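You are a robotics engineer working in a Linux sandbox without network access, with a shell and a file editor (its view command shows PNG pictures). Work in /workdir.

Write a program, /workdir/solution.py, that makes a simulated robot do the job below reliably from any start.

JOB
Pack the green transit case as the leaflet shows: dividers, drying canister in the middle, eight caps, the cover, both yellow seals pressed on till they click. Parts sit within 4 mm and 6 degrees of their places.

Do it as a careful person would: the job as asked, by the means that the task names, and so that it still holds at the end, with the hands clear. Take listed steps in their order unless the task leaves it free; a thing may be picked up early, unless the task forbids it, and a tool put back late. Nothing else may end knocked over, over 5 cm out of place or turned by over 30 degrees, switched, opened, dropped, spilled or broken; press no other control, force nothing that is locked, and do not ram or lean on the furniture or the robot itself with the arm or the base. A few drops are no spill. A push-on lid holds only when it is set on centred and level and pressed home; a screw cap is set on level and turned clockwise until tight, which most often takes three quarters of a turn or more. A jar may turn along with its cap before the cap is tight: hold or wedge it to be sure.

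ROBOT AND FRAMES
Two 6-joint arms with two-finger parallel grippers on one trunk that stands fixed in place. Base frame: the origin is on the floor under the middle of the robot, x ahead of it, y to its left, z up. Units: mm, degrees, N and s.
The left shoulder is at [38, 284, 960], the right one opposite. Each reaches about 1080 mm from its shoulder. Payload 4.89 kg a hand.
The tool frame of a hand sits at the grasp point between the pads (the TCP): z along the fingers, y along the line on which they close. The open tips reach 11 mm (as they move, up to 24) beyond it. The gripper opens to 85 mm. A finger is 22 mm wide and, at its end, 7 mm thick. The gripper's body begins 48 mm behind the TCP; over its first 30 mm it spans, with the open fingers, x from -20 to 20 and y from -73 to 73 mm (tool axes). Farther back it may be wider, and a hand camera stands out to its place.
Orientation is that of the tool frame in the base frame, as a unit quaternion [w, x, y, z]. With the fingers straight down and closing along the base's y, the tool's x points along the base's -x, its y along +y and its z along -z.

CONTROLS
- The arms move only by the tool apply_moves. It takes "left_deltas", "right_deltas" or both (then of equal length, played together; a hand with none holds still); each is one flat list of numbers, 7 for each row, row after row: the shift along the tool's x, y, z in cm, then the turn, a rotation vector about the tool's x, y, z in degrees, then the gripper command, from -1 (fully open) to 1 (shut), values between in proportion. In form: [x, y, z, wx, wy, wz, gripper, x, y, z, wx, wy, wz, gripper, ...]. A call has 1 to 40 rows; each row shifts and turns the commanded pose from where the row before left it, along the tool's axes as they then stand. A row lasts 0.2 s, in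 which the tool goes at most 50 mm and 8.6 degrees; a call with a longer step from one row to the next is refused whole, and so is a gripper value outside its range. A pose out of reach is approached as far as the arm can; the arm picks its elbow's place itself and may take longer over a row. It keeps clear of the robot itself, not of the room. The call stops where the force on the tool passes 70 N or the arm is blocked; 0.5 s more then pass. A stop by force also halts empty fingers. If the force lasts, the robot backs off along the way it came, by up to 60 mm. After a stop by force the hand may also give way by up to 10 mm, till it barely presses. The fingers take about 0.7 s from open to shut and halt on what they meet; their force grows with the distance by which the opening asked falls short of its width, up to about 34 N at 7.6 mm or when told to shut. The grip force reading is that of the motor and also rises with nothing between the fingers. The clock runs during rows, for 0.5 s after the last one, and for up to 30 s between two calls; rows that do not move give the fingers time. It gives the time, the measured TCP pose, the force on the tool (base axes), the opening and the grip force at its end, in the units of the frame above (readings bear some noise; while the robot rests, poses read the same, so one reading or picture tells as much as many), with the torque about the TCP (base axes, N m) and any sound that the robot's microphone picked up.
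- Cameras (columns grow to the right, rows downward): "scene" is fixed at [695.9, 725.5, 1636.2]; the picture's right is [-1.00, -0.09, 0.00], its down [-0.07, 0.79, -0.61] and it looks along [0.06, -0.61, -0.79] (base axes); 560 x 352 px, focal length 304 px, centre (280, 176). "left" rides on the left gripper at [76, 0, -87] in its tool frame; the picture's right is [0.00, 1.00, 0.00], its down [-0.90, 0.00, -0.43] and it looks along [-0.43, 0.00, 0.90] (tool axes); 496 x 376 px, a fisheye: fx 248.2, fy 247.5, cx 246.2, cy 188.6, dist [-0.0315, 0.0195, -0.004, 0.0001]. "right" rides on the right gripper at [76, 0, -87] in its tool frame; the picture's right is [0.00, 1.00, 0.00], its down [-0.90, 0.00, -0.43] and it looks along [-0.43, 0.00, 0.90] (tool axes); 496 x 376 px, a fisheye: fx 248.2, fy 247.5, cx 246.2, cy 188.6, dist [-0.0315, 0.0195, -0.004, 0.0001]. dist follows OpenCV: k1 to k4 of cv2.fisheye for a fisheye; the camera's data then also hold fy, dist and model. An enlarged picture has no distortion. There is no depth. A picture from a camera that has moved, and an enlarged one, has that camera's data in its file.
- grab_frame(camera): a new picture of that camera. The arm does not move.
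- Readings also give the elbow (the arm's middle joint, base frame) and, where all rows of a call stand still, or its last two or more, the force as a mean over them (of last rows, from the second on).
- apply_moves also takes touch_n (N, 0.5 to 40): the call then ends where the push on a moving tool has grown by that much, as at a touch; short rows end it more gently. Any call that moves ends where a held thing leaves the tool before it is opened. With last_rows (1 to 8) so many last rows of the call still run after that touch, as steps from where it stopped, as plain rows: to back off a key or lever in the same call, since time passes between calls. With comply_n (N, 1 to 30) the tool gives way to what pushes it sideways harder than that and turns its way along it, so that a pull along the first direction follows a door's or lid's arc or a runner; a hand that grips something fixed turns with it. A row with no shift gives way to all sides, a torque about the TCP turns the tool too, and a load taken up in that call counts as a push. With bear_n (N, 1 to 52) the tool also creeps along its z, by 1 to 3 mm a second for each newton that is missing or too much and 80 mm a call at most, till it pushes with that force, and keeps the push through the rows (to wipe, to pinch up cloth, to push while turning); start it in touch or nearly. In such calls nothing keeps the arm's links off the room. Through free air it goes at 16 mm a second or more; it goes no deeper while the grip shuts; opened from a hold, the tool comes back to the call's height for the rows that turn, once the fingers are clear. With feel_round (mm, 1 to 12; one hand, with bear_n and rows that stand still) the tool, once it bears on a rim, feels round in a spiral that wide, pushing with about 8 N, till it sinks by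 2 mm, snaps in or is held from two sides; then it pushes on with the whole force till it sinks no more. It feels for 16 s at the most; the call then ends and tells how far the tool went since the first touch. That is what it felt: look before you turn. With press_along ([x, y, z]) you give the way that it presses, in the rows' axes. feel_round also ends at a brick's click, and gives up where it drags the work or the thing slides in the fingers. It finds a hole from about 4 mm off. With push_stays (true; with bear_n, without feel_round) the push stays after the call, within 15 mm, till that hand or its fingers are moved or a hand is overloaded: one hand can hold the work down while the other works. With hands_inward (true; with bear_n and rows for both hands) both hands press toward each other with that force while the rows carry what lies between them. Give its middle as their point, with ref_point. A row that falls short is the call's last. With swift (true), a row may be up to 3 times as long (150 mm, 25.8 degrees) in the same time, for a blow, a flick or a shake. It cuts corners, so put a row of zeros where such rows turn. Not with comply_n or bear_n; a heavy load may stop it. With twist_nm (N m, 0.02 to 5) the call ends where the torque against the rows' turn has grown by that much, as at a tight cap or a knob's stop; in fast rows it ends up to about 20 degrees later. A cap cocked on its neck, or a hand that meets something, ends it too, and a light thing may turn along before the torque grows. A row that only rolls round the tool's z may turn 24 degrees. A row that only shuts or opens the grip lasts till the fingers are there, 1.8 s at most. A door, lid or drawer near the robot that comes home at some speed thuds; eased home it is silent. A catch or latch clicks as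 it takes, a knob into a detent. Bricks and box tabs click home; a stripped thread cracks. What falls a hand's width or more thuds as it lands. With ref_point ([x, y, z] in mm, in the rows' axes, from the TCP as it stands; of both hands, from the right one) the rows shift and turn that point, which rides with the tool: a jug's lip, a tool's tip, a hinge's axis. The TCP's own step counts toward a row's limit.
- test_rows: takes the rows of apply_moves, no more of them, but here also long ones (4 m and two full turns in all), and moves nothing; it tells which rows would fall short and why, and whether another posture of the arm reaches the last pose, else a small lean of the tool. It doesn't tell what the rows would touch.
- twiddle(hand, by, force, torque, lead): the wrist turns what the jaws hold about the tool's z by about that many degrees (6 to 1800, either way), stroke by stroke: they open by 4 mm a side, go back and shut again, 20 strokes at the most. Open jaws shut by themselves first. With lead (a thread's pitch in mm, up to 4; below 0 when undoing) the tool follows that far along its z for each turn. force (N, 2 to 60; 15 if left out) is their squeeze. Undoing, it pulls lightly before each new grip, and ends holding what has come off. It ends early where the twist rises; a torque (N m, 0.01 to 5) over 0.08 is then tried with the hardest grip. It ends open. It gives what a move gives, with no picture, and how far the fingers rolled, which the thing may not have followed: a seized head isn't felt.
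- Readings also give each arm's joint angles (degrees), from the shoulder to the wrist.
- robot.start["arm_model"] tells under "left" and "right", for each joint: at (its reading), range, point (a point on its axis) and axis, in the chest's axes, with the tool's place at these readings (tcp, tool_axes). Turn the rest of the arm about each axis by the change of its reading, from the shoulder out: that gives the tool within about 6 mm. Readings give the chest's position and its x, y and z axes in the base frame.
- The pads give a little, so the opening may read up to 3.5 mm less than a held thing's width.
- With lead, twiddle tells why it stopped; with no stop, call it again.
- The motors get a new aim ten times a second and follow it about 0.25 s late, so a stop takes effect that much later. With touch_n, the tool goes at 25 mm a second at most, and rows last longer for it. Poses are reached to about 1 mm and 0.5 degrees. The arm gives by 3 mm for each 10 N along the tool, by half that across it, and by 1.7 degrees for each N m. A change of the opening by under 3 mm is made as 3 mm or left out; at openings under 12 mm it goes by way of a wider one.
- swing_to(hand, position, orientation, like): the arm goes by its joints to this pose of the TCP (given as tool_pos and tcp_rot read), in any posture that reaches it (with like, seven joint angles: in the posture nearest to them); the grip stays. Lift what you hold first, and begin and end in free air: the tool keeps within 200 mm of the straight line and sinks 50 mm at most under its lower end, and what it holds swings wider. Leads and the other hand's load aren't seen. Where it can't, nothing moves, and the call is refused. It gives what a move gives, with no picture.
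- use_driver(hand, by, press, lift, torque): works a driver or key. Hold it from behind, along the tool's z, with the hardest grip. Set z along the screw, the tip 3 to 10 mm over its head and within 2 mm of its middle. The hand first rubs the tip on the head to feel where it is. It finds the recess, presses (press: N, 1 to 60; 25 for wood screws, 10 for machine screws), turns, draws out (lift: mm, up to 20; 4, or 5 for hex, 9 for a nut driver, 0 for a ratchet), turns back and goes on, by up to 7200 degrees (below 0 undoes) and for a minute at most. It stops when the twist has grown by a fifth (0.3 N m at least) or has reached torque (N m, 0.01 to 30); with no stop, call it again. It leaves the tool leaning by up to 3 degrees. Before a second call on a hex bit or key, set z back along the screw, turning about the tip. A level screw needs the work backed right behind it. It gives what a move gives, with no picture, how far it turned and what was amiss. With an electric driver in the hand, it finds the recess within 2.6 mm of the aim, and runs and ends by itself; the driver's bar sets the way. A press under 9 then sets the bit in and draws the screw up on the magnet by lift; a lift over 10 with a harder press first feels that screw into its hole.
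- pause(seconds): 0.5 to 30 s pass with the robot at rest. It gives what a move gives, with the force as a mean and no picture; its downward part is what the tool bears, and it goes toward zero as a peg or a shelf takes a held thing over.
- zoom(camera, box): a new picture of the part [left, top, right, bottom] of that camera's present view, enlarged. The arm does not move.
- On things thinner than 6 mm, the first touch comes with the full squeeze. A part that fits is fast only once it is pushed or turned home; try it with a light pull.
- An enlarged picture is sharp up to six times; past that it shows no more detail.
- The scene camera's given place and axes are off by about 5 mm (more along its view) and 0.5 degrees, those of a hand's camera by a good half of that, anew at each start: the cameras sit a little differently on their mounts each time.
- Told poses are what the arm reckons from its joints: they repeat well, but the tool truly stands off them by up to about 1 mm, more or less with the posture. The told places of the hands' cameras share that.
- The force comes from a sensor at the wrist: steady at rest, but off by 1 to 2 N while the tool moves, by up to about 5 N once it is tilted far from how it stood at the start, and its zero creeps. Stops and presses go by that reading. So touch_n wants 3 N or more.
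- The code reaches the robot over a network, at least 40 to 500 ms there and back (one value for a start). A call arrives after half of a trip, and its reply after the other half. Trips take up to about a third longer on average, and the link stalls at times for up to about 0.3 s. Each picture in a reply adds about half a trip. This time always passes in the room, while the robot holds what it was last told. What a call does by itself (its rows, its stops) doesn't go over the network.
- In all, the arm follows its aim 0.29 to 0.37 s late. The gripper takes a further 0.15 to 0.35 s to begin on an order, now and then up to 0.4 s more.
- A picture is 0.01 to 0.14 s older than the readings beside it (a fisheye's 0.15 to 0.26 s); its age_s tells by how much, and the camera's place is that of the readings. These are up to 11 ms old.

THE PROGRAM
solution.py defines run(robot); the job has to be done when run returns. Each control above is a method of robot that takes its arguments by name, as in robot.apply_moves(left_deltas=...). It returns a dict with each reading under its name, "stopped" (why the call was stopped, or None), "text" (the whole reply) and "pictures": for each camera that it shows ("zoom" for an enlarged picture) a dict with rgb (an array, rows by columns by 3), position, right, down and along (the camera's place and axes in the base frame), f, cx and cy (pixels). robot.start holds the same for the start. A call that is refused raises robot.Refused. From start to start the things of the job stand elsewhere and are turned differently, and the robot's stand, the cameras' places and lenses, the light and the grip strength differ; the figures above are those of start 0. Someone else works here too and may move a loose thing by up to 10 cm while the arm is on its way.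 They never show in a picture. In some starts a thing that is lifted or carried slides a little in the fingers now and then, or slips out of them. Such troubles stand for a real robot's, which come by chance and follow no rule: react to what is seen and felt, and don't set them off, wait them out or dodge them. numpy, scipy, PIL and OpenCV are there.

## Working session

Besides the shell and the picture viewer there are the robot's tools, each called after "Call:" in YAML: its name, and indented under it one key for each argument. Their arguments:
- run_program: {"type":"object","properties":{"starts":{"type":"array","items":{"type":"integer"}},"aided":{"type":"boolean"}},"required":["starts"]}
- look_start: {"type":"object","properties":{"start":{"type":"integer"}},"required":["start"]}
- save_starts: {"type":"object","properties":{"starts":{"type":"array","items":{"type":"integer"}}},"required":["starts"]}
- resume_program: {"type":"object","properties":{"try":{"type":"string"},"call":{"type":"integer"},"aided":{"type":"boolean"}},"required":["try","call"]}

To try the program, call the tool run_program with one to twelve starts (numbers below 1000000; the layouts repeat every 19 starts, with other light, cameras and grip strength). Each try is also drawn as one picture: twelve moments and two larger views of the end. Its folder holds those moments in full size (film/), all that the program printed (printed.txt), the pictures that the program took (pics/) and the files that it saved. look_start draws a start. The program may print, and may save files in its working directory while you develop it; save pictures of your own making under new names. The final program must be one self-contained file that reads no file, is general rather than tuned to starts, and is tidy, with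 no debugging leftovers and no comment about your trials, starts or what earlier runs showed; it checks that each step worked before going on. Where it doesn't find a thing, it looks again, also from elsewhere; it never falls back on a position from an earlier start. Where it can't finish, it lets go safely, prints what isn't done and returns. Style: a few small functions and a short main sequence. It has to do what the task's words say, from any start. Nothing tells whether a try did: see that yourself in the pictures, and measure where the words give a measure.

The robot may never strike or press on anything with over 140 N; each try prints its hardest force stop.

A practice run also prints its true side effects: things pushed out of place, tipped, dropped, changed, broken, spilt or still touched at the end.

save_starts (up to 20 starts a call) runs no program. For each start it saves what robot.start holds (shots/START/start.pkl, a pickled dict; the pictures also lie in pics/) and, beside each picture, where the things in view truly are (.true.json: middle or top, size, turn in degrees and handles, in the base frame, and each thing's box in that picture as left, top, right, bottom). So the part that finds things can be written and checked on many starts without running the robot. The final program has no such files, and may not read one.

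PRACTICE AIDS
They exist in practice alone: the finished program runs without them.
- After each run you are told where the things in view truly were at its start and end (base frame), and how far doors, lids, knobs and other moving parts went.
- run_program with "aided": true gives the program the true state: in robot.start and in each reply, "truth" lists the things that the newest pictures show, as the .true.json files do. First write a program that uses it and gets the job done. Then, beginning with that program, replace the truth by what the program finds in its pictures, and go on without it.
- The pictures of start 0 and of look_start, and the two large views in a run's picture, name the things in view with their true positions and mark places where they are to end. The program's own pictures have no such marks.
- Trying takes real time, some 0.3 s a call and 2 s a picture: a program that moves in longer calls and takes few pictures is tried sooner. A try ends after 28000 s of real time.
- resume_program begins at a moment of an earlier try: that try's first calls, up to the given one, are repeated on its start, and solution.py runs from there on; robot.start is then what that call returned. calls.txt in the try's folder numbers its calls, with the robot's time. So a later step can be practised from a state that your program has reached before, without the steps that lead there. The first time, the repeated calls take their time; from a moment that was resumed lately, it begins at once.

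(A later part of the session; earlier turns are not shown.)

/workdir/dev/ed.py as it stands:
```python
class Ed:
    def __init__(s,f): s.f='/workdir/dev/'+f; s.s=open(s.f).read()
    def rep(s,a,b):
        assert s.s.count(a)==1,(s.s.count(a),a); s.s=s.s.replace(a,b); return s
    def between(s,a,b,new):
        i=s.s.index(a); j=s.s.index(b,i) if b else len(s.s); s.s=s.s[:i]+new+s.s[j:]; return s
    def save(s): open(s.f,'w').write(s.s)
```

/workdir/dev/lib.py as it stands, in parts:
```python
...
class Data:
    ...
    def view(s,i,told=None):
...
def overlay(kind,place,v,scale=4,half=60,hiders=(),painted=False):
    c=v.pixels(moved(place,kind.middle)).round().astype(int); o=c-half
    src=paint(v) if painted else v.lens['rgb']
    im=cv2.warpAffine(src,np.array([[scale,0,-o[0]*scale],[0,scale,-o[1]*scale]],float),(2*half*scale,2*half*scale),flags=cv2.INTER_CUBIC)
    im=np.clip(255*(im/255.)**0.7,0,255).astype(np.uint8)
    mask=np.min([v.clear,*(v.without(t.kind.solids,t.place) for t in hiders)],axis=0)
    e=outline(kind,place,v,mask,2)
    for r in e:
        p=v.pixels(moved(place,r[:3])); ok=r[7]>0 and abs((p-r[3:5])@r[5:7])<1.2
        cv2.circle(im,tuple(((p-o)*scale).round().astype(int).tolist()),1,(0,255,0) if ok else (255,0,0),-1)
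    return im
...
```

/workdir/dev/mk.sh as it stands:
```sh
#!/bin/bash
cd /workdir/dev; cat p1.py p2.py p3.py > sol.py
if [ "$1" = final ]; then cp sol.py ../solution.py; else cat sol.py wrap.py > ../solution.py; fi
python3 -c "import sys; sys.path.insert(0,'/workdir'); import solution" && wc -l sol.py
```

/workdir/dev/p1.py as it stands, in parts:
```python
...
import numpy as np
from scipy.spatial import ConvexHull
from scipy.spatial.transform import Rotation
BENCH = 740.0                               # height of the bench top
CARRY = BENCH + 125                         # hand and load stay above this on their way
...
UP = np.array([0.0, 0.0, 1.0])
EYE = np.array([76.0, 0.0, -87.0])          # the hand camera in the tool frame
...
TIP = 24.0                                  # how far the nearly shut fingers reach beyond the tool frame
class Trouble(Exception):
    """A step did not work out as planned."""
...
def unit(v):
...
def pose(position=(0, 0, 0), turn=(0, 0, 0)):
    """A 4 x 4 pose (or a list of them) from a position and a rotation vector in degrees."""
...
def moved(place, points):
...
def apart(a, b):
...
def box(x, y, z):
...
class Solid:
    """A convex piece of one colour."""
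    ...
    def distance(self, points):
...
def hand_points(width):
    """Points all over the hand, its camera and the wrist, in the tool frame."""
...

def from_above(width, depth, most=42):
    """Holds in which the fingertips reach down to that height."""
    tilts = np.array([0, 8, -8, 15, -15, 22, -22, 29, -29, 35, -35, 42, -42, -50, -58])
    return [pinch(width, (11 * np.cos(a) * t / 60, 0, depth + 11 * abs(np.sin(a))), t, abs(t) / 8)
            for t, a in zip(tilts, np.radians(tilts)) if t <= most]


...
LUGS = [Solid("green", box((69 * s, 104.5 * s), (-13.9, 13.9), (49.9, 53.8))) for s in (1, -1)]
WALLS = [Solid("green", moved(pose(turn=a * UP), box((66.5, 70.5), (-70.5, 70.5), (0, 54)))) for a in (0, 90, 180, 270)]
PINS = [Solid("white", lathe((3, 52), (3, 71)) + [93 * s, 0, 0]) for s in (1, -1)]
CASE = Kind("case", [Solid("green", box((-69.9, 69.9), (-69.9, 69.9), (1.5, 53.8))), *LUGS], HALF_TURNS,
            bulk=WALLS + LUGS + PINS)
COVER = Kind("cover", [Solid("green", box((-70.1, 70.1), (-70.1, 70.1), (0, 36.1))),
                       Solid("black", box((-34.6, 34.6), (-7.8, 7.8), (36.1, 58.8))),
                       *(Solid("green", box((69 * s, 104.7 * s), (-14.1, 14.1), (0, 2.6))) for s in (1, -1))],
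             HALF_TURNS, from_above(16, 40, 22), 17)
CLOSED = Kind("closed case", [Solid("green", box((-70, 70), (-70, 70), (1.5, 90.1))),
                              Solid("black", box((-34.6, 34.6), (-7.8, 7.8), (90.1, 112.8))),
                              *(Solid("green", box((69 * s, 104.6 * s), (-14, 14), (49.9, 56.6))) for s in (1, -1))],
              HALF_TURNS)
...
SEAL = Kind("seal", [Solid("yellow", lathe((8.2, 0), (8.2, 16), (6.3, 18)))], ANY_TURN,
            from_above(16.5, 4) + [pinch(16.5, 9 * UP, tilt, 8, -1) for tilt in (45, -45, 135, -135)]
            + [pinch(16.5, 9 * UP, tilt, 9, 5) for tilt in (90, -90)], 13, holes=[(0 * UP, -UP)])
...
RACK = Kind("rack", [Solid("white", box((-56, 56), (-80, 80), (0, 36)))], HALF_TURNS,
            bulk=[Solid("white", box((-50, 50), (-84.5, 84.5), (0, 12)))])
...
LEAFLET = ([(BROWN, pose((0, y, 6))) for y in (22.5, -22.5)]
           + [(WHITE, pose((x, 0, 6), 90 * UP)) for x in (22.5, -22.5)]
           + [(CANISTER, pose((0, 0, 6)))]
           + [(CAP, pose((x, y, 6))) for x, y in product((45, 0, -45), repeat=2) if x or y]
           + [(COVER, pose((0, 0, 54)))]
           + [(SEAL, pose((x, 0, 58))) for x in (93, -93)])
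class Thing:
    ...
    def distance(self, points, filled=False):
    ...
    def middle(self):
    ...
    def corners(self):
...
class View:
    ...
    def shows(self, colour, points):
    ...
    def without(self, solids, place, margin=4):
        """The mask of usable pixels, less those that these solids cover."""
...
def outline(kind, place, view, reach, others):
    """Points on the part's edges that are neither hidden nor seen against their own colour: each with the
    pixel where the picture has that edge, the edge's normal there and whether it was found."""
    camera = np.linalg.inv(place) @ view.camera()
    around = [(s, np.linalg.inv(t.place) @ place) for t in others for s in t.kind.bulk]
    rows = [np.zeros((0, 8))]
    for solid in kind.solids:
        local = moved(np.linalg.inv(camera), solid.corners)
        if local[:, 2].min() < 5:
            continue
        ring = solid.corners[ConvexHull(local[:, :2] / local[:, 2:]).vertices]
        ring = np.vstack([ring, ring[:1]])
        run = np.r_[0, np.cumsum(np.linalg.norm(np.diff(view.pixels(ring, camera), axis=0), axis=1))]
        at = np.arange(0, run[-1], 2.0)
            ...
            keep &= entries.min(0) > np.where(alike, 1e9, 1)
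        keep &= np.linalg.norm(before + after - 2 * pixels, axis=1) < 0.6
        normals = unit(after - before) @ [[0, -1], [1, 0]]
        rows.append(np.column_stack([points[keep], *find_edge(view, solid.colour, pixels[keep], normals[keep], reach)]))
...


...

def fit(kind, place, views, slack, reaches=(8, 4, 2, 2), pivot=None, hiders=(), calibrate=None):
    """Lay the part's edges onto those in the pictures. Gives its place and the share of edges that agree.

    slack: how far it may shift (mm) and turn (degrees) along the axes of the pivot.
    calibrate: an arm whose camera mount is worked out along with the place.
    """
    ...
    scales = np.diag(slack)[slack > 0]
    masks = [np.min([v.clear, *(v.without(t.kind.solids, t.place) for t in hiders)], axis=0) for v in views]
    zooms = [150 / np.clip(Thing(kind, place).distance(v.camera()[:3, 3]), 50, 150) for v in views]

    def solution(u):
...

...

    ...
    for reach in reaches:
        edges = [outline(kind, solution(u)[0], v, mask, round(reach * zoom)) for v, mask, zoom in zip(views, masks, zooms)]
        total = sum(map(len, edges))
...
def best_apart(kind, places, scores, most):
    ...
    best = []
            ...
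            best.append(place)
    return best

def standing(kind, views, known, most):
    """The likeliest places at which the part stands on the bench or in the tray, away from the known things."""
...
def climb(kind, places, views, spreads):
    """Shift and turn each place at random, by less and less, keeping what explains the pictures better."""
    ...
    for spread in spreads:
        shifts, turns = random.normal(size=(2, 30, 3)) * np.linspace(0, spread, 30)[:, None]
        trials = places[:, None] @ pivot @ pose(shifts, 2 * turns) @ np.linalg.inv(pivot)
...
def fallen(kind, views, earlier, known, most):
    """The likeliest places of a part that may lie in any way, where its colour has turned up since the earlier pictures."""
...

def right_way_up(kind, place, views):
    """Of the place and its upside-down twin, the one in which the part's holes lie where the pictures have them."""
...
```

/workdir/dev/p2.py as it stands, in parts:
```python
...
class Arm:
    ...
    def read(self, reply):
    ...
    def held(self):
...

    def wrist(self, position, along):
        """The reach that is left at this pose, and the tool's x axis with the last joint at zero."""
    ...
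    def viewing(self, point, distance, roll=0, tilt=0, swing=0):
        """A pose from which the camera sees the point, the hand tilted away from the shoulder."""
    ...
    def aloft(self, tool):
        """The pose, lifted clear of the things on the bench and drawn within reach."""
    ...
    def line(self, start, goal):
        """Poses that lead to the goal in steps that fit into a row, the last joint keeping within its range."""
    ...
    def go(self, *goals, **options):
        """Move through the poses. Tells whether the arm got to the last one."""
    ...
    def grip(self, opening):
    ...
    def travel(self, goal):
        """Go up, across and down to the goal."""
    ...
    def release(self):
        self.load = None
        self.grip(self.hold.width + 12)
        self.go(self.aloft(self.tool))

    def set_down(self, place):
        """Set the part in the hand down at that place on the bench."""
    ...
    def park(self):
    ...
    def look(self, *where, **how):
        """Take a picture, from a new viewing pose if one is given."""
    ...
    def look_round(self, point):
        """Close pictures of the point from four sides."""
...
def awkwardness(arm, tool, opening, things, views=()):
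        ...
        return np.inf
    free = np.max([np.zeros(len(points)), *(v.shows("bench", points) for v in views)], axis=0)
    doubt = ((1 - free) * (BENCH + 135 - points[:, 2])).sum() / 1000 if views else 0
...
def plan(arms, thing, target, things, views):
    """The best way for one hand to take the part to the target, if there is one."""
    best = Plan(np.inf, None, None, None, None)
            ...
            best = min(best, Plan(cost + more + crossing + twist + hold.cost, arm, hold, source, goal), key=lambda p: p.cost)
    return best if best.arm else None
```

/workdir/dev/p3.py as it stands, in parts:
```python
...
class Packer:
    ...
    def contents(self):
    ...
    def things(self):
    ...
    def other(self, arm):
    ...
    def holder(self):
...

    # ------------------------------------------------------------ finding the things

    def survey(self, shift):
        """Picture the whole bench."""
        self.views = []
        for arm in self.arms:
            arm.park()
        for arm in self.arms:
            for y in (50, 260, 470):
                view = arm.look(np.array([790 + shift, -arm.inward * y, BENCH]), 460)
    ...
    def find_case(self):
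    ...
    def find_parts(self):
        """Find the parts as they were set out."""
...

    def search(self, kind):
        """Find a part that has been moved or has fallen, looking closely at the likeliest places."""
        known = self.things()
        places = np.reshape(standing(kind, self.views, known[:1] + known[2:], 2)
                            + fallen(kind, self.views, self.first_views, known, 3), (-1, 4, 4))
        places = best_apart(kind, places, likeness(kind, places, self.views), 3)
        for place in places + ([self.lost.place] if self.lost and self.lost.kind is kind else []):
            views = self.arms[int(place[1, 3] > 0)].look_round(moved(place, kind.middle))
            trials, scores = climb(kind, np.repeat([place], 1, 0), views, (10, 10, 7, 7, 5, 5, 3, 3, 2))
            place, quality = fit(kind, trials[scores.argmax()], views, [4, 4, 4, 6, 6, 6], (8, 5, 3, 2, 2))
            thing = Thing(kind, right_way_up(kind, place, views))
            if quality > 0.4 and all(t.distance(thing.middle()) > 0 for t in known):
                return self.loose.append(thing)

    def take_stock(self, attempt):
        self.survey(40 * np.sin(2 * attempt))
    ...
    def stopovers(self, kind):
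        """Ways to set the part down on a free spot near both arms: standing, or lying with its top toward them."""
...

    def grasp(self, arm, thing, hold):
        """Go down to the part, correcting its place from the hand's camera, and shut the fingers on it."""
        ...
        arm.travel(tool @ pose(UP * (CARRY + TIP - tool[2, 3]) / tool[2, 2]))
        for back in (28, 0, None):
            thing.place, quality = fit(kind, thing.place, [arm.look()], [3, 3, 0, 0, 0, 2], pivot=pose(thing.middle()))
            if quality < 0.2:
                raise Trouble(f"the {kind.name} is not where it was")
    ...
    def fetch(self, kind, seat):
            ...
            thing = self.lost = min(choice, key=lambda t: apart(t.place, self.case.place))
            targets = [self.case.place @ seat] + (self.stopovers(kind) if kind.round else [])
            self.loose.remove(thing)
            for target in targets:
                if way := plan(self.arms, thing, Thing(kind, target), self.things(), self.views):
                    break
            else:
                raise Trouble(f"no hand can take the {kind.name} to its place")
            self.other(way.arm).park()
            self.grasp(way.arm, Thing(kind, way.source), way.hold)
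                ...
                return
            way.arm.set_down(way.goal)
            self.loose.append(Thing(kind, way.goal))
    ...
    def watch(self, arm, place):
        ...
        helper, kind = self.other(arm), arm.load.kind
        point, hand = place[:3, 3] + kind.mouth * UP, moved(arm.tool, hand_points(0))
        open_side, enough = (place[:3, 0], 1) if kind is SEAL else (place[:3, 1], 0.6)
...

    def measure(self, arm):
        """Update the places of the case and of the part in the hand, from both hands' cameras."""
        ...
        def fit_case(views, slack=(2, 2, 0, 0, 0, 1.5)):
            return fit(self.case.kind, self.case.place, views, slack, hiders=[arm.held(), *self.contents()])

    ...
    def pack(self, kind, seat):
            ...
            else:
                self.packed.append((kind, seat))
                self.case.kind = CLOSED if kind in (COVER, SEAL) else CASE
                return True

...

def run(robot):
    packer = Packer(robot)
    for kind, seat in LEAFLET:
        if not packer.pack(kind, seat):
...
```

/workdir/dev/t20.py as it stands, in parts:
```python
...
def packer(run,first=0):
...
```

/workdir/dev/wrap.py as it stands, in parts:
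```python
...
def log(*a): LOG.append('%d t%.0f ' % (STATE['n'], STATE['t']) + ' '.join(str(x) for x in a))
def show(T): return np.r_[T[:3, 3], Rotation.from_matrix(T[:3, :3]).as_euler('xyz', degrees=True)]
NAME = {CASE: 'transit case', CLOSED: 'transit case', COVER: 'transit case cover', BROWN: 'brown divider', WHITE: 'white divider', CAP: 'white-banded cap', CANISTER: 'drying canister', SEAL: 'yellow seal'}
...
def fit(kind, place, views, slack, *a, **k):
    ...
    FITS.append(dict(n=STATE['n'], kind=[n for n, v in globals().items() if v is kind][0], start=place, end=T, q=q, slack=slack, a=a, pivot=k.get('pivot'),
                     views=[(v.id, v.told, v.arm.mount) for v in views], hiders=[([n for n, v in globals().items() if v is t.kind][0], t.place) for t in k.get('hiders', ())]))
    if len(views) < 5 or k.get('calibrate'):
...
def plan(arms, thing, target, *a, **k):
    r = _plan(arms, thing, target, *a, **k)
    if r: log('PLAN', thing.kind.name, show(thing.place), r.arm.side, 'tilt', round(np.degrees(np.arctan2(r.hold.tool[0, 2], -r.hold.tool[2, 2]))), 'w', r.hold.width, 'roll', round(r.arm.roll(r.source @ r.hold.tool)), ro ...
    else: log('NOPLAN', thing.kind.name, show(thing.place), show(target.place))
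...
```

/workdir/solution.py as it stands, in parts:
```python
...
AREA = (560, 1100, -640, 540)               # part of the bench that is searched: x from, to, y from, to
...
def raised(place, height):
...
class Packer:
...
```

```bash
cd /workdir/dev; python3 - <<'E'
from ed import Ed
e=Ed('p1.py')
e.rep('''        keep &= np.linalg.norm(before + after - 2 * pixels, axis=1) < 0.6
        normals''','''        normals''')
e.rep("pivot=None, hiders=(), calibrate=None):","pivot=None, others=(), calibrate=None):")
e.rep('''    calibrate: an arm whose''','''    others: things that may hide it or stand behind it.
    calibrate: an arm whose''')
e.rep('''    masks = [np.min([v.clear, *(v.without(t.kind.solids, t.place) for t in hiders)], axis=0) for v in views]
''','''    others = [t for t in others if apart(t.place, place) < 200]
''')
e.rep("edges = [outline(kind, solution(u)[0], v, mask, round(reach * zoom)) for v, mask, zoom in zip(views, masks, zooms)]","edges = [outline(kind, solution(u)[0], v, round(reach * zoom), others) for v, zoom in zip(views, zooms)]")
e.rep('''WALLS = [Solid("green", moved(pose(turn=a * UP), box((66.5, 70.5), (-70.5, 70.5), (0, 54)))) for a in (0, 90, 180, 270)]
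''','''WALLS = [Solid("green", moved(pose(turn=a * UP), box((66.5, 70.5), (-70.5, 70.5), (0, 54)))) for a in (0, 90, 180, 270)]
FLOOR = Solid("green", box((-70, 70), (-70, 70), (0, 5)))
''')
e.rep("bulk=WALLS + LUGS + PINS)","bulk=[FLOOR, *WALLS, *LUGS, *PINS])")
e.rep("shifts, turns = random.normal(size=(2, 30, 3))","shifts, turns = random.normal(size=(2, len(places), 30, 3))")
e.rep("HALF_TURNS, from_above(16, 40, 22), 17)","HALF_TURNS, from_above(16, 40), 17)")
e.rep("def from_above(width, depth, most=42):","def from_above(width, depth):")
e.rep("for t, a in zip(tilts, np.radians(tilts)) if t <= most]","for t, a in zip(tilts, np.radians(tilts))]")
e.save()
Ed('p3.py').rep("hiders=[arm.held(), *self.contents()]","others=[arm.held(), *self.contents()]").save()
Ed('wrap.py').rep("k.get('hiders', ())","k.get('others', ()) if t.kind in NAME or t.kind is RACK").save()
Ed('lib.py').rep('''    mask=np.min([v.clear,*(v.without(t.kind.solids,t.place) for t in hiders)],axis=0)
    e=outline(kind,place,v,mask,2)''','''    e=outline(kind,place,v,2,hiders)''').save()
E
cat > t24.py <<'E'
exec(open('/workdir/dev/lib.py').read())
for run in sys.argv[1:]:
    D=Data(run); out=[]; t=time.time()
    for k,f in enumerate(D.fits):
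        if f['kind'] in('CASE','CLOSED') and f['hiders'] and len(f['views'])==1 and f['slack'][2]==0:
            vs=[D.view(i,tt) for i,tt,m in f['views']]
            T,q=fit(globals()[f['kind']],f['start'],vs,f['slack'],others=[Thing(globals()[n],p) for n,p in f['hiders']])
            d=show(np.linalg.inv(f['end'])@T); out.append([*d[[0,1,5]],q-f['q']])
    out=np.array(out); print(run,len(out),round(time.time()-t),'max',abs(out).max(0),'rms',np.sqrt((out**2).mean(0)),'dq',out[:,3].min(),out[:,3].mean())
E
export OMP_NUM_THREADS=1; (python3 t24.py 011_start16 011_start17 011_start18 > o1.txt &  python3 t24.py 011_start20 011_start26 011_start30 > o2.txt; wait); cat o1.txt o2.txt
```

```text
011_start16 30 3 max [0.61 0.13 0.1  0.05] rms [0.14 0.04 0.03 0.02] dq -0.050287290278096974 -0.007409745125729672
011_start17 30 3 max [0.9  0.09 0.05 0.08] rms [0.26 0.03 0.02 0.03] dq -0.07872146118721468 -0.01383100091338737
011_start18 30 3 max [0.12 0.04 0.03 0.04] rms [0.03 0.01 0.01 0.01] dq -0.04128757740339706 -0.006268493787675703
011_start20 30 3 max [0.14 0.18 0.14 0.05] rms [0.03 0.04 0.03 0.02] dq -0.052632494693252596 -0.005805194526428914
011_start26 30 3 max [0.13 0.22 0.12 0.05] rms [0.05 0.05 0.03 0.02] dq -0.05363984674329503 -0.006763586784101664
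011_start30 34 4 max [0.11 0.15 0.08 0.04] rms [0.03 0.04 0.02 0.01] dq -0.04360227386057647 -0.0065067853340481045
```

```bash
cd /workdir/dev; cat > t24.py <<'E'
exec(open('/workdir/dev/lib.py').read())
for run in sys.argv[1:]:
    D=Data(run); out=[]; t=time.time(); ims=[]
    for k,f in enumerate(D.fits):
        if f['kind'] in('CASE','CLOSED') and f['hiders'] and f['slack'][2]==0:
            vs=[D.view(i,tt) for i,tt,m in f['views']]; H=[Thing(globals()[n],p) for n,p in f['hiders']]
            T,q=fit(globals()[f['kind']],f['start'],vs,f['slack'],others=H)
            d=show(np.linalg.inv(f['end'])@T)
            tr=[x for x in vs[0].truth if x['name']=='transit case']
            if abs(d[:2]).max()>0.3:
                print(run,k,f['hiders'][0][0],len(vs),d[[0,1,5]],'q %.2f %.2f'%(f['q'],q),'old',f['end'][:2,3]-tr[0]['centre'][:2],'new',T[:2,3]-tr[0]['centre'][:2])
                ims.append(overlay(globals()[f['kind']],T,vs[0],2,190,H))
if ims: save(ims[:2],2)
E
export OMP_NUM_THREADS=1; (python3 t24.py 011_start16 011_start17 > o1.txt &  python3 t24.py 011_start20 011_start26 011_start30 011_start32 011_start15 011_start33 > o2.txt; wait); cat o1.txt o2.txt
```

```text
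011_start16 60 BROWN 1 [ 0.61 -0.    0.01] q 0.97 0.97 old [-0.85  0.52] new [-0.85  1.13]
011_start16 174 CAP 1 [ 0.39 -0.06 -0.08] q 0.93 0.93 old [-0.92 -1.62] new [-0.86 -1.23]
011_start17 93 CANISTER 1 [0.9  0.03 0.03] q 0.90 0.91 old [-0.64 -0.4 ] new [ 0.24 -0.2 ]
011_start17 97 CANISTER 1 [0.58 0.   0.01] q 0.95 0.87 old [-0.18 -0.06] new [0.39 0.04]
011_start17 148 CAP 1 [0.9  0.02 0.03] q 0.94 0.90 old [-0.2  -0.47] new [ 0.69 -0.29]
011_start26 203 COVER 2 [-0.36  0.1  -0.06] q 0.86 0.88 old [-0.23 -0.25] new [-0.33 -0.6 ]
```

```bash
cd /workdir/dev; python3 - <<'E'
from ed import Ed
e=Ed('p1.py')
e.rep('''def right_way_up(kind, place, views):''','''def sightings(kind, places, views, known):
    """Fit the part, free to lie in any way, at each of the places: (place, quality), the best first."""
    fits = [fit(kind, place, views, [4, 4, 4, 6, 6, 6], (8, 5, 3, 2, 2), others=known) for place in places]
    return sorted((f for f in fits if all(t.distance(moved(f[0], kind.middle)) > 0 for t in known)), key=lambda f: -f[1])


def right_way_up(kind, place, views):''')
e.save()
e=Ed('p2.py')
e.rep('''        self.grip(self.hold.width + 12)
        self.go(self.aloft(self.tool))''','''        self.grip(self.hold.width + 12)
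        self.travel(self.aloft(self.tool))''')
e.rep('''    def wrist(self, position, along):''','''    def body(self):
        """Points on the hand and the forearm."""
        forearm = np.linspace(moved(self.tool, -242 * UP), self.reply[self.side + "_elbow"], 8)
        return np.vstack([moved(self.tool, hand_points(0)[::4]), *(forearm + c for c in box(*[(-40, 40)] * 3))])

    def wrist(self, position, along):''')
e.rep('''"""The best way for one hand to take the part to the target, if there is one."""''','''"""The best way for one hand to take the part to the target; its cost is infinite if there is none."""''')
e.rep('''    return best if best.arm else None''','''    return best''')
e.save()
e=Ed('p3.py')
e.rep('''        self.views = []
        for arm in self.arms:
            arm.park()
        for arm in self.arms:
            for y in''','''        self.views = []
        self.clear_hands()
        for arm in self.arms:
            for y in''')
e.rep('''    # ------------------------------------------------------------ finding the things
''','''    def clear_hands(self):
        """Park both arms; one that the other is in the way of goes second."""
        for arm in self.arms * 2:
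            with suppress(Trouble):
                arm.park()

    # ------------------------------------------------------------ finding the things
''')
e.between('''    def search(self, kind):''','''    def take_stock(''','''    def search(self, kind):
        """Find a part that has been moved or has fallen, looking closely at the likeliest places."""
        known = self.things()
        places = ([self.lost.place] if self.lost and self.lost.kind is kind else []) + fallen(
            kind, self.views, self.first_views, known, 5) + standing(kind, self.views, known[:1] + known[2:], 5)
        for guess, _ in sightings(kind, places, self.views, known)[:3]:
            views = self.arms[int(guess[1, 3] > 0)].look_round(moved(guess, kind.middle))
            places, _ = climb(kind, np.array([guess] * 4), views, (14, 10, 10, 7, 7, 5, 5, 3, 3, 2))
            for place, quality in sightings(kind, [guess, *places], views, known)[:1]:
                if quality > 0.45:
                    return self.loose.append(Thing(kind, right_way_up(kind, place, views)))

''')
e.between('''    def grasp(self, arm''','''        for back in (28''','''    def route(self, thing, seat):
        """The plan that takes the part to its seat or, where that is much easier, to a stopover: (plan, last leg)."""
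        def leg(start, end):
            return plan(self.arms, Thing(thing.kind, start), Thing(thing.kind, end), self.things(), self.views)

        direct = leg(thing.place, seat)
        routes = [(direct.cost, direct, True)]
        for stop in self.stopovers(thing.kind) if thing.kind.round and direct.cost > 12 else []:
            first = leg(thing.place, stop)
            routes.append((max(first.cost, leg(stop, seat).cost) + 5, first, False))
        cost, way, last = min(routes, key=lambda r: r[0])
        if cost == np.inf:
            raise Trouble(f"no hand can take the {thing.kind.name} to its place")
        return way, last

    def grasp(self, arm, thing, hold):
        """Go down to the part, correcting its place from the hand's camera, and shut the fingers on it."""
        kind, arm.opening = thing.kind, hold.width + 22
        tool = thing.place @ hold.tool
        arm.travel(arm.aloft(tool @ pose(UP * (CARRY + TIP - tool[2, 3]) / tool[2, 2])))
''')
e.rep('''fit(kind, thing.place, [arm.look()], [3, 3, 0, 0, 0, 2], pivot=pose(thing.middle()))''','''fit(kind, thing.place, [arm.look()], [3, 3, 0, 0, 0, 2],
                                       pivot=pose(thing.middle()), others=self.things())''')
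e.between('''            targets = [self.case.place @ seat]''','''            way.arm.set_down(way.goal)''','''            self.loose.remove(thing)
            way, last = self.route(thing, self.case.place @ seat)
            self.other(way.arm).park()
            self.grasp(way.arm, Thing(kind, way.source), way.hold)
            if last:
                return
''')
e.between('''        point, hand = place[:3, 3]''','''    def measure(''','''        point, body = place[:3, 3] + kind.mouth * UP, KDTree(arm.body())
        open_side, enough = (place[:3, 0], 1) if kind is SEAL else (place[:3, 1], 0.6)

        def merit(tool):
            way = helper.line(helper.tool, tool)[::-3]
            room = min(body.query(moved(step, hand_points(85)[::4]))[0].min() for step in way)
            return min(room, 90) + 3 * min(room, 50) + 70 * min(abs(unit(moved(tool, EYE) - point) @ open_side), enough)

        helper.opening = 85
        tools = [helper.viewing(point, 310, roll, 55, swing) for swing in (0, -20, 20, -40, 40) for roll in (-110, 110)]
        for tool in sorted(tools, key=merit, reverse=True)[:4]:
            with suppress(Trouble):
                helper.travel(tool)
                break
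            helper.park()
        arm.read(helper.reply)

''')
e.rep('''                self.packed.append((kind, seat))
''','''                self.packed.append((kind, seat))
                self.lost = None
''')
e.between('''        for arm in self.arms:
            with suppress(Trouble):
                if arm.load:''','''

def run(''','''        self.clear_hands()
        if arm := self.holder():
            with suppress(Trouble):
                arm.set_down(arm.origin)
            self.clear_hands()
''')
e.save()
Ed('p1.py').rep("from scipy.spatial import ConvexHull","from scipy.spatial import ConvexHull, KDTree").save()
Ed('wrap.py').rep("    if r: log('PLAN'","    if r.arm: log('PLAN'").save()
E
cat > t25.py <<'E'
exec(open('/workdir/dev/t20.py').read().split("if __name__")[0])
# offline search test: run, first view of survey, kind
def known_from_truth(D,P,kind,vs,skip):
    truth={tuple(x['centre']):x for v in vs for x in v.truth}.values()
    K=[]
    for t in truth:
        for k,n in NAME.items():
            if t['name']==n and k not in (CASE,) and np.linalg.norm(np.array(t['centre'][:2])-skip)>3:
                K.append(Thing(k,pose(t['centre'],t['yaw']*UP)@pose(-k.middle)))
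    return K
for a in sys.argv[1:]:
    run,first,kn,x,y=a.split(','); kind=globals()[kn]; D,P=packer(run,int(first)); skip=np.array([float(x),float(y)])
    fv=[D.view(i) for i in range(6)]
    case=Thing(CASE,[f for f in D.fits if f['kind']=='CASE' and len(f['views'])==7][-1]['end'])
    rack=Thing(RACK,max([f for f in D.fits if f['kind']=='FULL_RACK'],key=lambda f:f['q'])['end'])
    known=[case,rack]+known_from_truth(D,P,kind,P.views,skip); t=time.time()
    A=fallen(kind,P.views,fv,known,5); t1=time.time(); B=standing(kind,P.views,known[:1]+known[2:],5); t2=time.time()
    S=sightings(kind,A+B,P.views,known)
    print(a,len(A),len(B),'t',round(t1-t),round(t2-t1),round(time.time()-t2))
    for p,q in S[:4]: print('    q%.2f'%q,moved(p,kind.middle).round(),'tilt',np.degrees(np.arccos(p[2,2])).round(),'err',np.linalg.norm(moved(p,kind.middle)[:2]-skip).round(1))
E
export OMP_NUM_THREADS=1; grep -E "fit#" ../runs/011_start33/log.txt | grep -E "\[[0-9]+, [0-9]+, " | cut -c1-70 | tail -18 | head -8;  grep -E "fit#" ../runs/011_start32/log.txt | grep -E "\[[0-9]+, [0-9]+, " | cut -c1-70 | tail -3
(python3 t25.py 011_start15,73,CAP,732,-30 011_start15,123,CAP,732,-30 011_start15,145,CAP,732,-30  > o1.txt &  python3 t25.py 011_start33,94,CAP,728,-388 011_start32,101,CAP,833,-437 > o2.txt; wait); cat o1.txt o2.txt
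```

```text
25 t80   fit#9 case [6, 7, 8, 9, 0, 1, 2] q0.91 d [0. 0. 0. 0. 0. 0.] 
34 t107   fit#10 case [10, 11, 12, 13, 3, 4, 5] q0.95 d [ 0.4 -0.4  0.
34 t107   fit#11 case [10, 11, 12, 13, 3, 4, 5] q0.95 d [ 0. -0.  0.  
264 t705   fit#179 cap [100, 101, 102, 103] q0.21 d [-7.5 -7.5 -7.3 13
273 t731   fit#180 cap [104, 105, 106, 107] q0.13 d [ 5.4  1.7 -2.9  4
282 t757   fit#181 cap [108, 109, 110, 111] q0.10 d [ 8.7  7.6 -2.4 -7
291 t782   fit#182 cap [112, 113, 114, 115] q0.13 d [  5.9  -8.1  -1.3
333 t901   fit#203 cap [129, 130, 131, 132] q0.20 d [ 1.7 -7.8 -4.1 -4
282 t668   fit#190 cap [107, 108, 109, 110] q0.16 d [  9.4   1.7  -1.6
291 t690   fit#191 cap [111, 112, 113, 114] q0.69 d [-5.4  0.3 -1.8 -0
341 t819   fit#215 cover [131, 132, 133, 134] q0.92 d [-7.4  2.5 -7.9 Traceback (most recent call last):
  File "/workdir/dev/t25.py", line 17, in <module>
    A=fallen(kind,P.views,fv,known,5); t1=time.time(); B=standing(kind,P.views,known[:1]+known[2:],5); t2=time.time()
  File "<string>", line 466, in fallen
  File "<string>", line 444, in climb
  File "<string>", line 34, in pose
  File "scipy/spatial/transform/_rotation.pyx", line 1280, in scipy.spatial.transform._rotation.Rotation.from_rotvec
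ValueError: Expected `rot_vec` to have shape (3,) or (N, 3), got (100, 30, 3)
Traceback (most recent call last):
  File "/workdir/dev/t25.py", line 17, in <module>
    A=fallen(kind,P.views,fv,known,5); t1=time.time(); B=standing(kind,P.views,known[:1]+known[2:],5); t2=time.time()
  File "<string>", line 466, in fallen
  File "<string>", line 444, in climb
  File "<string>", line 34, in pose
  File "scipy/spatial/transform/_rotation.pyx", line 1280, in scipy.spatial.transform._rotation.Rotation.from_rotvec
ValueError: Expected `rot_vec` to have shape (3,) or (N, 3), got (100, 30, 3)
```

```bash
cd /workdir/dev; python3 - <<'E'
from ed import Ed
Ed('p1.py').rep('''        shifts, turns = random.normal(size=(2, len(places), 30, 3)) * np.linspace(0, spread, 30)[:, None]
        trials = places[:, None] @ pivot @ pose(shifts, 2 * turns) @ np.linalg.inv(pivot)
''','''        shifts, turns = (random.normal(size=(2, len(places), 30, 3)) * np.linspace(0, spread, 30)[:, None]).reshape(2, -1, 3)
        trials = places[:, None] @ pivot @ pose(shifts, 2 * turns).reshape(-1, 30, 4, 4) @ np.linalg.inv(pivot)
''').save()
E
export OMP_NUM_THREADS=1
(python3 t25.py 011_start15,73,CAP,732,-30 011_start15,123,CAP,732,-30 011_start15,145,CAP,732,-30  > o1.txt &  python3 t25.py 011_start33,94,CAP,728,-388 011_start32,101,CAP,833,-437 > o2.txt; wait); cat o1.txt o2.txt
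```

```text
011_start15,73,CAP,732,-30 5 5 t 5 2 2
    q0.67 [733. -30. 778.] tilt 0.0 err 1.2
    q0.67 [733. -30. 778.] tilt 0.0 err 1.2
    q0.22 [1094.  -66.  767.] tilt 121.0 err 363.4
    q0.17 [1081.  125.  789.] tilt 5.0 err 382.1
011_start15,123,CAP,732,-30 5 5 t 5 2 2
    q0.65 [733. -31. 778.] tilt 0.0 err 1.4
    q0.24 [1088.   82.  778.] tilt 100.0 err 373.4
    q0.21 [1087.  107.  805.] tilt 87.0 err 380.1
    q0.19 [1098.   81.  793.] tilt 73.0 err 382.8
011_start15,145,CAP,732,-30 5 5 t 5 2 2
    q0.67 [733. -31. 779.] tilt 0.0 err 1.3
    q0.26 [1071.  134.  774.] tilt 99.0 err 377.0
    q0.19 [1083.  127.  786.] tilt 2.0 err 384.5
    q0.19 [1127. -113.  807.] tilt 66.0 err 403.7
011_start33,94,CAP,728,-388 5 5 t 4 2 2
    q0.84 [ 729. -388.  756.] tilt 92.0 err 0.6
    q0.28 [1079.  100.  771.] tilt 99.0 err 601.2
    q0.23 [1094.   85.  784.] tilt 85.0 err 597.9
    q0.23 [1086. -118.  787.] tilt 7.0 err 448.7
011_start32,101,CAP,833,-437 5 5 t 5 2 2
    q0.68 [ 834. -436.  778.] tilt 0.0 err 1.5
    q0.19 [1034. -141.  788.] tilt 6.0 err 357.8
    q0.18 [1046. -172.  835.] tilt 17.0 err 339.5
    q0.17 [1043. -151.  816.] tilt 67.0 err 354.7
```

```bash
cd /workdir/dev; cat > t12.py <<'E'
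exec(open('/workdir/dev/t20.py').read().split("if __name__")[0])
def tilt(w): return round(np.degrees(np.arctan2(w.hold.tool[0,2],-w.hold.tool[2,2])))
for run in sys.argv[1:]:
    D,P=packer(run); t=time.time()
    P.find_case(); P.find_parts()
    truth=[x for v in P.views for x in v.truth]
    out=[]
    for th in [P.case]+P.loose:
        L=[x for x in truth if x['name']==NAME[th.kind]]
        e=min([np.linalg.norm(np.array(x['centre'])[:2]-th.middle()[:2]) for x in L],default=-1)
        if e>3: out.append('%s %.1f'%(th.kind.name[:3],e))
    head='%s t%d n%d %s'%(run,time.time()-t,len(P.loose),' '.join(out))
    t=time.time(); out=[]
    for kind,seat in LEAFLET:
        th=min([x for x in P.loose if x.kind is kind],key=lambda t:apart(t.place,P.case.place)); P.loose.remove(th); s=''
        try:
            for n in range(4):
                w,last=P.route(th,P.case.place@seat); s+='%s%d(%.0f)'%(w.arm.side[0],tilt(w),w.cost)
                if last: break
                s+='>'; th=Thing(kind,w.goal)
        except Trouble: s+='XXX'
        if '>' in s or 'X' in s or abs(tilt(w))>22 or kind is COVER: out.append(kind.name[:3]+':'+s)
        P.packed.append((kind,seat)); P.case.kind=CLOSED if kind in (COVER,SEAL) else CASE
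    print(head,'| t%d'%(time.time()-t),' '.join(out),flush=True)
E
export OMP_NUM_THREADS=1; (python3 t12.py $(cd ../runs; ls -d 008* | head -10) > o1.txt 2>&1 &  python3 t12.py 008_start8 008_start9 011_start1{5,6,7,8} 011_start2{0,3,6} > o2.txt 2>&1; wait); cat o1.txt o2.txt
```

```text
008_start0 t42 n16 sea 320.1 | t3 cov:l0(20)
008_start10 t43 n16 sea 266.4 | t6 cov:l0(19)
008_start11 t39 n16 cap 7.2 sea 56.5 | t5 cap:l29(4) cov:l22(18)
008_start12 t42 n16 sea 80.9 | t4 cap:r29(4) cov:l8(18)
008_start13 t43 n16 sea 107.8 | t5 cov:l0(17)
008_start14 t41 n16 sea 130.6 | t5 cap:r29(4) cov:l8(16)
008_start2 t46 n16 cap 3.3 cap 3.2 sea 319.5 | t7 can:r29(5) cap:l42(15) cov:l42(21)
008_start3 t42 n16 cap 3.3 sea 174.1 | t5 cov:l0(19)
008_start5 t51 n16 sea 170.8 | t7 cap:r29(6) cov:l29(19)
008_start6 t45 n16 sea 88.0 | t9 cap:r29(6) cov:l15(16)
008_start8 t40 n16 sea 326.4 | t4 cap:r29(4) cov:l0(20)
008_start9 t41 n16 cap 3.4 sea 125.9 | t6 cap:r29(4) cov:l-22(21)
011_start15 t45 n16 sea 71.3 | t8 bro:l29(19) cov:l29(20) sea:r-45(19)
011_start16 t44 n16 sea 78.8 | t8 cap:r29(4) cap:l42(18) cap:r29(4) cov:l15(17)
011_start17 t34 n16 cap 3.7 sea 189.5 | t4 cov:l8(17)
011_start18 t45 n16 sea 142.4 | t5 cap:l35(5) cov:l-15(20)
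011_start20 t44 n16 sea 361.0 | t10 cov:l-8(17)
011_start23 t54 n16 sea 411.9 | t10 bro:l35(23) cap:r35(7) cap:r35(5) cov:l35(22)
011_start26 t49 n16 sea 443.6 | t5 cap:r29(4) cov:l0(17)
```

```bash
cd /workdir/dev; cat > t26.py <<'E'
src=open('/workdir/dev/t12.py').read()
exec(src.split("for run in")[0])
_plan=plan
def plan(arms,th,tg,*a):
    w=_plan(arms,th,tg,*a)
    if th.kind.round and (w.cost>12 or plan.on>0):
        plan.on=plan.on-1 if plan.on>0 else 4
        print('   ',th.kind.name,show(th.place).round(),'->',show(tg.place).round(),'%s%d(%.1f)'%(w.arm.side[0],tilt(w),w.cost) if w.arm else None)
    return w
plan.on=0
exec("for run in"+src.split("for run in")[1])
E
export OMP_NUM_THREADS=1; (python3 t26.py 011_start15 > o1.txt 2>&1 &  python3 t26.py 011_start16 > o2.txt 2>&1; wait); cat o1.txt o2.txt
```

```text
    seal [ 851. -395.  740.    0.    0.   -0.] -> [871.  59. 798.   0.   0. 105.] r-45(19.5)
    seal [ 923. -398.  740.    0.    0.   -0.] -> [ 917. -121.  798.    0.    0.  105.] r15(7.3)
011_start15 t53 n16 sea 71.3 | t11 bro:l29(19) cov:l29(20) sea:r-45(19)
    cap [1023.    8.  740.    0.    0.   -0.] -> [789. -75. 746.   0.   0.  90.] l42(17.6)
    cap [ 819. -271.  746.    0.    0.    0.] -> [834. -75. 746.   0.   0.  90.] r0(1.8)
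    cap [1055. -336.  740.    0.    0.   -0.] -> [879. -75. 746.   0.   0.  90.] r29(4.4)
    seal [ 673. -349.  740.    0.    0.    0.] -> [834.  63. 798.   0.   0.  90.] r-15(9.7)
    seal [ 739. -391.  740.    0.    0.   -0.] -> [ 834. -123.  798.    0.    0.   90.] r-8(2.5)
011_start16 t52 n16 sea 78.8 | t10 cap:r29(4) cap:l42(18) cap:r29(4) cov:l15(17)
```

```bash
cd /workdir/dev; python3 - <<'E'
from ed import Ed
e=Ed('p3.py')
e.between('''    def stopovers(self''','''    def route(''','''    def stopovers(self, kind):
        """Places for a round part on a free spot near both arms: standing, and lying with its top toward them."""
        spots = box(range(600, 860, 15), range(-360, 361, 15), (BENCH,))
        for rest in pose(), pose(kind.corners[:, 0].max() * UP, (0, -90, 0)) @ pose(-kind.middle):
            patches = spots[:, None] + moved(rest, kind.halo[0][:60]) * [1.3, 1.3, 0]
            free = np.max([v.shows("bench", patches) for v in self.views], axis=0).min(1) > 0.5
            room = np.min([t.distance(patches + 10 * UP, filled=True).min(1) for t in self.things()], axis=0)
            merit = np.where(free & (room > 5), 5 * np.minimum(room, 50) - np.hypot(spots[:, 0] - 700, spots[:, 1]), -np.inf)
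            if merit.max() > -np.inf:
                yield pose(spots[merit.argmax()]) @ rest

''').save()
E
export OMP_NUM_THREADS=1; (python3 t26.py 011_start15 008_start2 > o1.txt 2>&1 &  python3 t26.py 011_start16 > o2.txt 2>&1; wait); cat o1.txt o2.txt
```

```text
<string>:153: UserWarning: Gimbal lock detected. Setting third angle to zero since it is not possible to uniquely determine all angles.
    seal [ 851. -395.  740.    0.    0.   -0.] -> [871.  59. 798.   0.   0. 105.] r-45(19.5)
    seal [ 851. -395.  740.    0.    0.   -0.] -> [705.   0. 740.   0.   0.   0.] r0(0.1)
    seal [705.   0. 740.   0.   0.   0.] -> [871.  59. 798.   0.   0. 105.] l8(3.6)
    seal [ 851. -395.  740.    0.    0.   -0.] -> [714.   0. 748.   0. -90.   0.] r-45(17.2)
    seal [714.   0. 748.   0. -90.   0.] -> [871.  59. 798.   0.   0. 105.] l45(41.6)
011_start15 t52 n16 sea 71.3 | t14 bro:l29(19) cov:l29(20) sea:r0(0)>l8(4)
    cap [1015.  -17.  740.    0.    0.   -0.] -> [902. -54. 746.   0.   0.  88.] l42(15.2)
    cap [1015.  -17.  740.    0.    0.   -0.] -> [705. -15. 740.   0.   0.   0.] l42(14.8)
    cap [705. -15. 740.   0.   0.   0.] -> [902. -54. 746.   0.   0.  88.] r15(2.0)
    cap [1015.  -17.  740.    0.    0.   -0.] -> [729.   0. 758.   0. -90.   0.] r-50(17.5)
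    cap [729.   0. 758.   0. -90.   0.] -> [902. -54. 746.   0.   0.  88.] l-58(39.2)
008_start2 t48 n16 cap 3.3 cap 3.2 sea 319.5 | t12 can:r29(5) cap:l42(15) cov:l42(21)
<string>:153: UserWarning: Gimbal lock detected. Setting third angle to zero since it is not possible to uniquely determine all angles.
    cap [1023.    8.  740.    0.    0.   -0.] -> [789. -75. 746.   0.   0.  90.] l42(17.6)
    cap [1023.    8.  740.    0.    0.   -0.] -> [675.  45. 740.   0.   0.   0.] l42(17.5)
    cap [675.  45. 740.   0.   0.   0.] -> [789. -75. 746.   0.   0.  90.] r0(0.4)
    cap [1023.    8.  740.    0.    0.   -0.] -> [729.  60. 758.   0. -90.   0.] r-50(20.3)
    cap [729.  60. 758.   0. -90.   0.] -> [789. -75. 746.   0.   0.  90.] r-58(34.6)
011_start16 t50 n16 sea 78.8 | t14 cap:r29(4) cap:l42(18) cap:r29(4) cov:l15(17)
```

```bash
cd /workdir/dev; python3 - <<'E'
from ed import Ed
Ed('p2.py').rep('''    free = np.max([np.zeros(len(points)), *(v.shows''','''    free = np.max([points[:, 0] < AREA[0] + 30, *(v.shows''').save()
E
cat > drop.py <<'E'


# ======================= DEV ONLY: forced drops
DROPS = dict(%s)
%s
_fetch = Packer.fetch
def fetch(self, kind, seat):
    _fetch(self, kind, seat)
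    arm = self.holder(); step = len(self.packed); done = self.__dict__.setdefault('dropped', set())
    if step not in done and DROPS.get(kind.name.split()[0], 0) > 0:
        done.add(step); DROPS[kind.name.split()[0]] -= 1
        rnd = np.random.default_rng(int(abs(arm.tool[:3, 3]).sum() * 1000))
        up = arm.aloft(arm.tool); lift = rnd.uniform(0.35, 1.0) * (up[2, 3] - arm.tool[2, 3])
        tilt = rnd.normal(size=3) * [1, 1, 0] * %s
        top = arm.aloft(arm.tool @ pose(turn=tilt)); top[2, 3] = arm.tool[2, 3] + lift
        arm.go(raised(arm.tool, 0.7 * lift), top)
        log('DROP', kind.name, 'lift', round(lift), 'tilt', tilt)
        arm.load = None; arm.opening = arm.hold.width + 10
        arm.go(pose(np.r_[rnd.normal(size=2) * %s, 15]) @ arm.tool)
        raise Trouble('forced drop')
Packer.fetch = fetch
E
cat > mkdrop.sh <<'E'
#!/bin/bash
# usage: mkdrop.sh "cap=3,seal=2" "LEAFLET = LEAFLET[4:]" tilt shift
cd /workdir/dev; ./mk.sh; python3 - "$@" <<'P'
import sys
open('/workdir/solution.py','a').write(open('/workdir/dev/drop.py').read()%tuple(sys.argv[1:5]))
P
python3 -c "import sys; sys.path.insert(0,'/workdir'); import solution"
E
chmod +x mkdrop.sh; ./mkdrop.sh "canister=1,cap=3,cover=1,seal=2" "LEAFLET = LEAFLET[4:]" 12 15
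```

```text
968 sol.py
```

Call:
run_program:
  starts: [15,23]
  aided: true

```text
start 15: the program ran to its end; ended at 685 s after 210 calls; force stops 0; side effects: none; picture: runs/012_start15/film.png
truly, at the start (base frame, mm): transit case middle [894.0, -30.0, 775.0], turned 105.0 degrees; brown divider middle [707.0, 175.0, 767.0], turned -90.0 degrees; brown divider middle [752.0, 175.0, 767.0], turned -90.0 degrees; white divider middle [797.0, 175.0, 767.0], turned -90.0 degrees; white divider middle [842.0, 175.0, 767.0], turned -90.0 degrees; white-banded cap middle [758.0, -75.0, 779.0], turned 134.0 degrees; white-banded cap middle [702.0, 41.0, 779.0], turned 173.0 degrees; white-banded cap middle [678.0, -26.0, 779.0], turned -50.0 degrees; white-banded cap middle [731.0, -440.0, 779.0], turned 8.0 degrees; white-banded cap middle [825.0, -207.0, 785.0], turned -89.0 degrees; white-banded cap middle [989.0, -437.0, 779.0], turned 140.0 degrees; white-banded cap middle [1016.0, -286.0, 779.0], turned 154.0 degrees; white-banded cap middle [890.0, -268.0, 785.0], turned -89.0 degrees; drying canister middle [760.0, -352.0, 778.0], turned 30.0 degrees; transit case cover middle [894.0, 381.0, 770.0], turned -159.0 degrees; yellow seal middle [922.0, -398.0, 749.0], turned 175.0 degrees
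truly, at the end (base frame, mm): transit case middle [894.0, -30.0, 775.0], turned 105.0 degrees; brown divider middle [707.0, 175.0, 767.0], turned -90.0 degrees; brown divider middle [752.0, 175.0, 767.0], turned -90.0 degrees; white divider middle [798.0, 226.0, 767.0], turned -90.0 degrees; white divider middle [842.0, 175.0, 767.0], turned -90.0 degrees; white-banded cap middle [798.0, 90.0, 762.0], turned 175.0 degrees; white-banded cap middle [702.0, 41.0, 779.0], turned 173.0 degrees; white-banded cap middle [678.0, -26.0, 779.0], turned -50.0 degrees; white-banded cap middle [731.0, -440.0, 779.0], turned 8.0 degrees; white-banded cap middle [825.0, -207.0, 785.0], turned -89.0 degrees; white-banded cap middle [989.0, -437.0, 779.0], turned 140.0 degrees; white-banded cap middle [1016.0, -286.0, 779.0], turned 154.0 degrees; white-banded cap middle [890.0, -268.0, 785.0], turned -89.0 degrees; drying canister middle [894.0, -31.0, 784.0], turned -6.0 degrees; transit case cover middle [894.0, 381.0, 770.0], turned -159.0 degrees; yellow seal middle [922.0, -398.0, 749.0], turned 175.0 degrees
Trying again: forced drop.
Trying again: forced drop.
solution.py:800: UserWarning: Gimbal lock detected. Setting third angle to zero since it is not possible to uniquely determine all angles.
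  return plan(self.arms, Thing(thing.kind, start), Thing(thing.kind, end), self.things(), self.views)
Trying again: no hand can take the cap to its place.
Trying again: no hand can take the cap to its place.
Trying again: no hand can take the cap to its place.
Trying again: no hand can take the cap to its place.
Trying again: no hand can take the cap to its place.
Not packed: cap, cap, cap, cap, cap, cap, cap, cap, cover, seal, seal

start 23: the program ran to its end; ended at 575 s after 159 calls; force stops 0; side effects: none; picture: runs/012_start23/film.png
truly, at the start (base frame, mm): transit case middle [892.0, -47.0, 775.0], turned -88.0 degrees; brown divider middle [758.0, 175.0, 767.0], turned -90.0 degrees; brown divider middle [802.0, 175.0, 767.0], turned -90.0 degrees; white divider middle [847.0, 175.0, 767.0], turned -90.0 degrees; white divider middle [892.0, 175.0, 767.0], turned -90.0 degrees; white-banded cap middle [750.0, -126.0, 779.0], turned 53.0 degrees; white-banded cap middle [757.0, -418.0, 779.0], turned 134.0 degrees; white-banded cap middle [867.0, -379.0, 779.0], turned 17.0 degrees; white-banded cap middle [946.0, -357.0, 779.0], turned 114.0 degrees; white-banded cap middle [892.0, -208.0, 785.0], turned -90.0 degrees; white-banded cap middle [1056.0, -250.0, 779.0], turned 166.0 degrees; white-banded cap middle [972.0, 100.0, 779.0], turned 89.0 degrees; white-banded cap middle [1029.0, -96.0, 779.0], turned -90.0 degrees; drying canister middle [859.0, -491.0, 778.0], turned 7.0 degrees; transit case cover middle [944.0, 407.0, 770.0], turned -177.0 degrees; yellow seal middle [747.0, -46.0, 749.0], turned 115.0 degrees
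truly, at the end (base frame, mm): transit case middle [892.0, -47.0, 775.0], turned -88.0 degrees; brown divider middle [758.0, 175.0, 767.0], turned -90.0 degrees; brown divider middle [802.0, 175.0, 767.0], turned -90.0 degrees; white divider middle [847.0, 175.0, 767.0], turned -90.0 degrees; white divider middle [892.0, 175.0, 767.0], turned -90.0 degrees; white-banded cap middle [750.0, -126.0, 779.0], turned 53.0 degrees; white-banded cap middle [757.0, -418.0, 779.0], turned 134.0 degrees; white-banded cap middle [867.0, -379.0, 779.0], turned 17.0 degrees; white-banded cap middle [946.0, -357.0, 779.0], turned 114.0 degrees; white-banded cap middle [892.0, -208.0, 785.0], turned -90.0 degrees; white-banded cap middle [1056.0, -250.0, 779.0], turned 166.0 degrees; white-banded cap middle [972.0, 100.0, 779.0], turned 89.0 degrees; white-banded cap middle [1029.0, -96.0, 779.0], turned -90.0 degrees; drying canister middle [847.0, -436.0, 758.0], turned 3.0 degrees; transit case cover middle [944.0, 407.0, 770.0], turned -177.0 degrees; yellow seal middle [747.0, -46.0, 749.0], turned 115.0 degrees
Trying again: forced drop.
solution.py:800: UserWarning: Gimbal lock detected. Setting third angle to zero since it is not possible to uniquely determine all angles.
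  return plan(self.arms, Thing(thing.kind, start), Thing(thing.kind, end), self.things(), self.views)
Trying again: no hand can take the canister to its place.
Trying again: no hand can take the canister to its place.
Trying again: no hand can take the canister to its place.
Trying again: no hand can take the canister to its place.
Trying again: no hand can take the canister to its place.
Not packed: canister, cap, cap, cap, cap, cap, cap, cap, cap, cover, seal, seal
```

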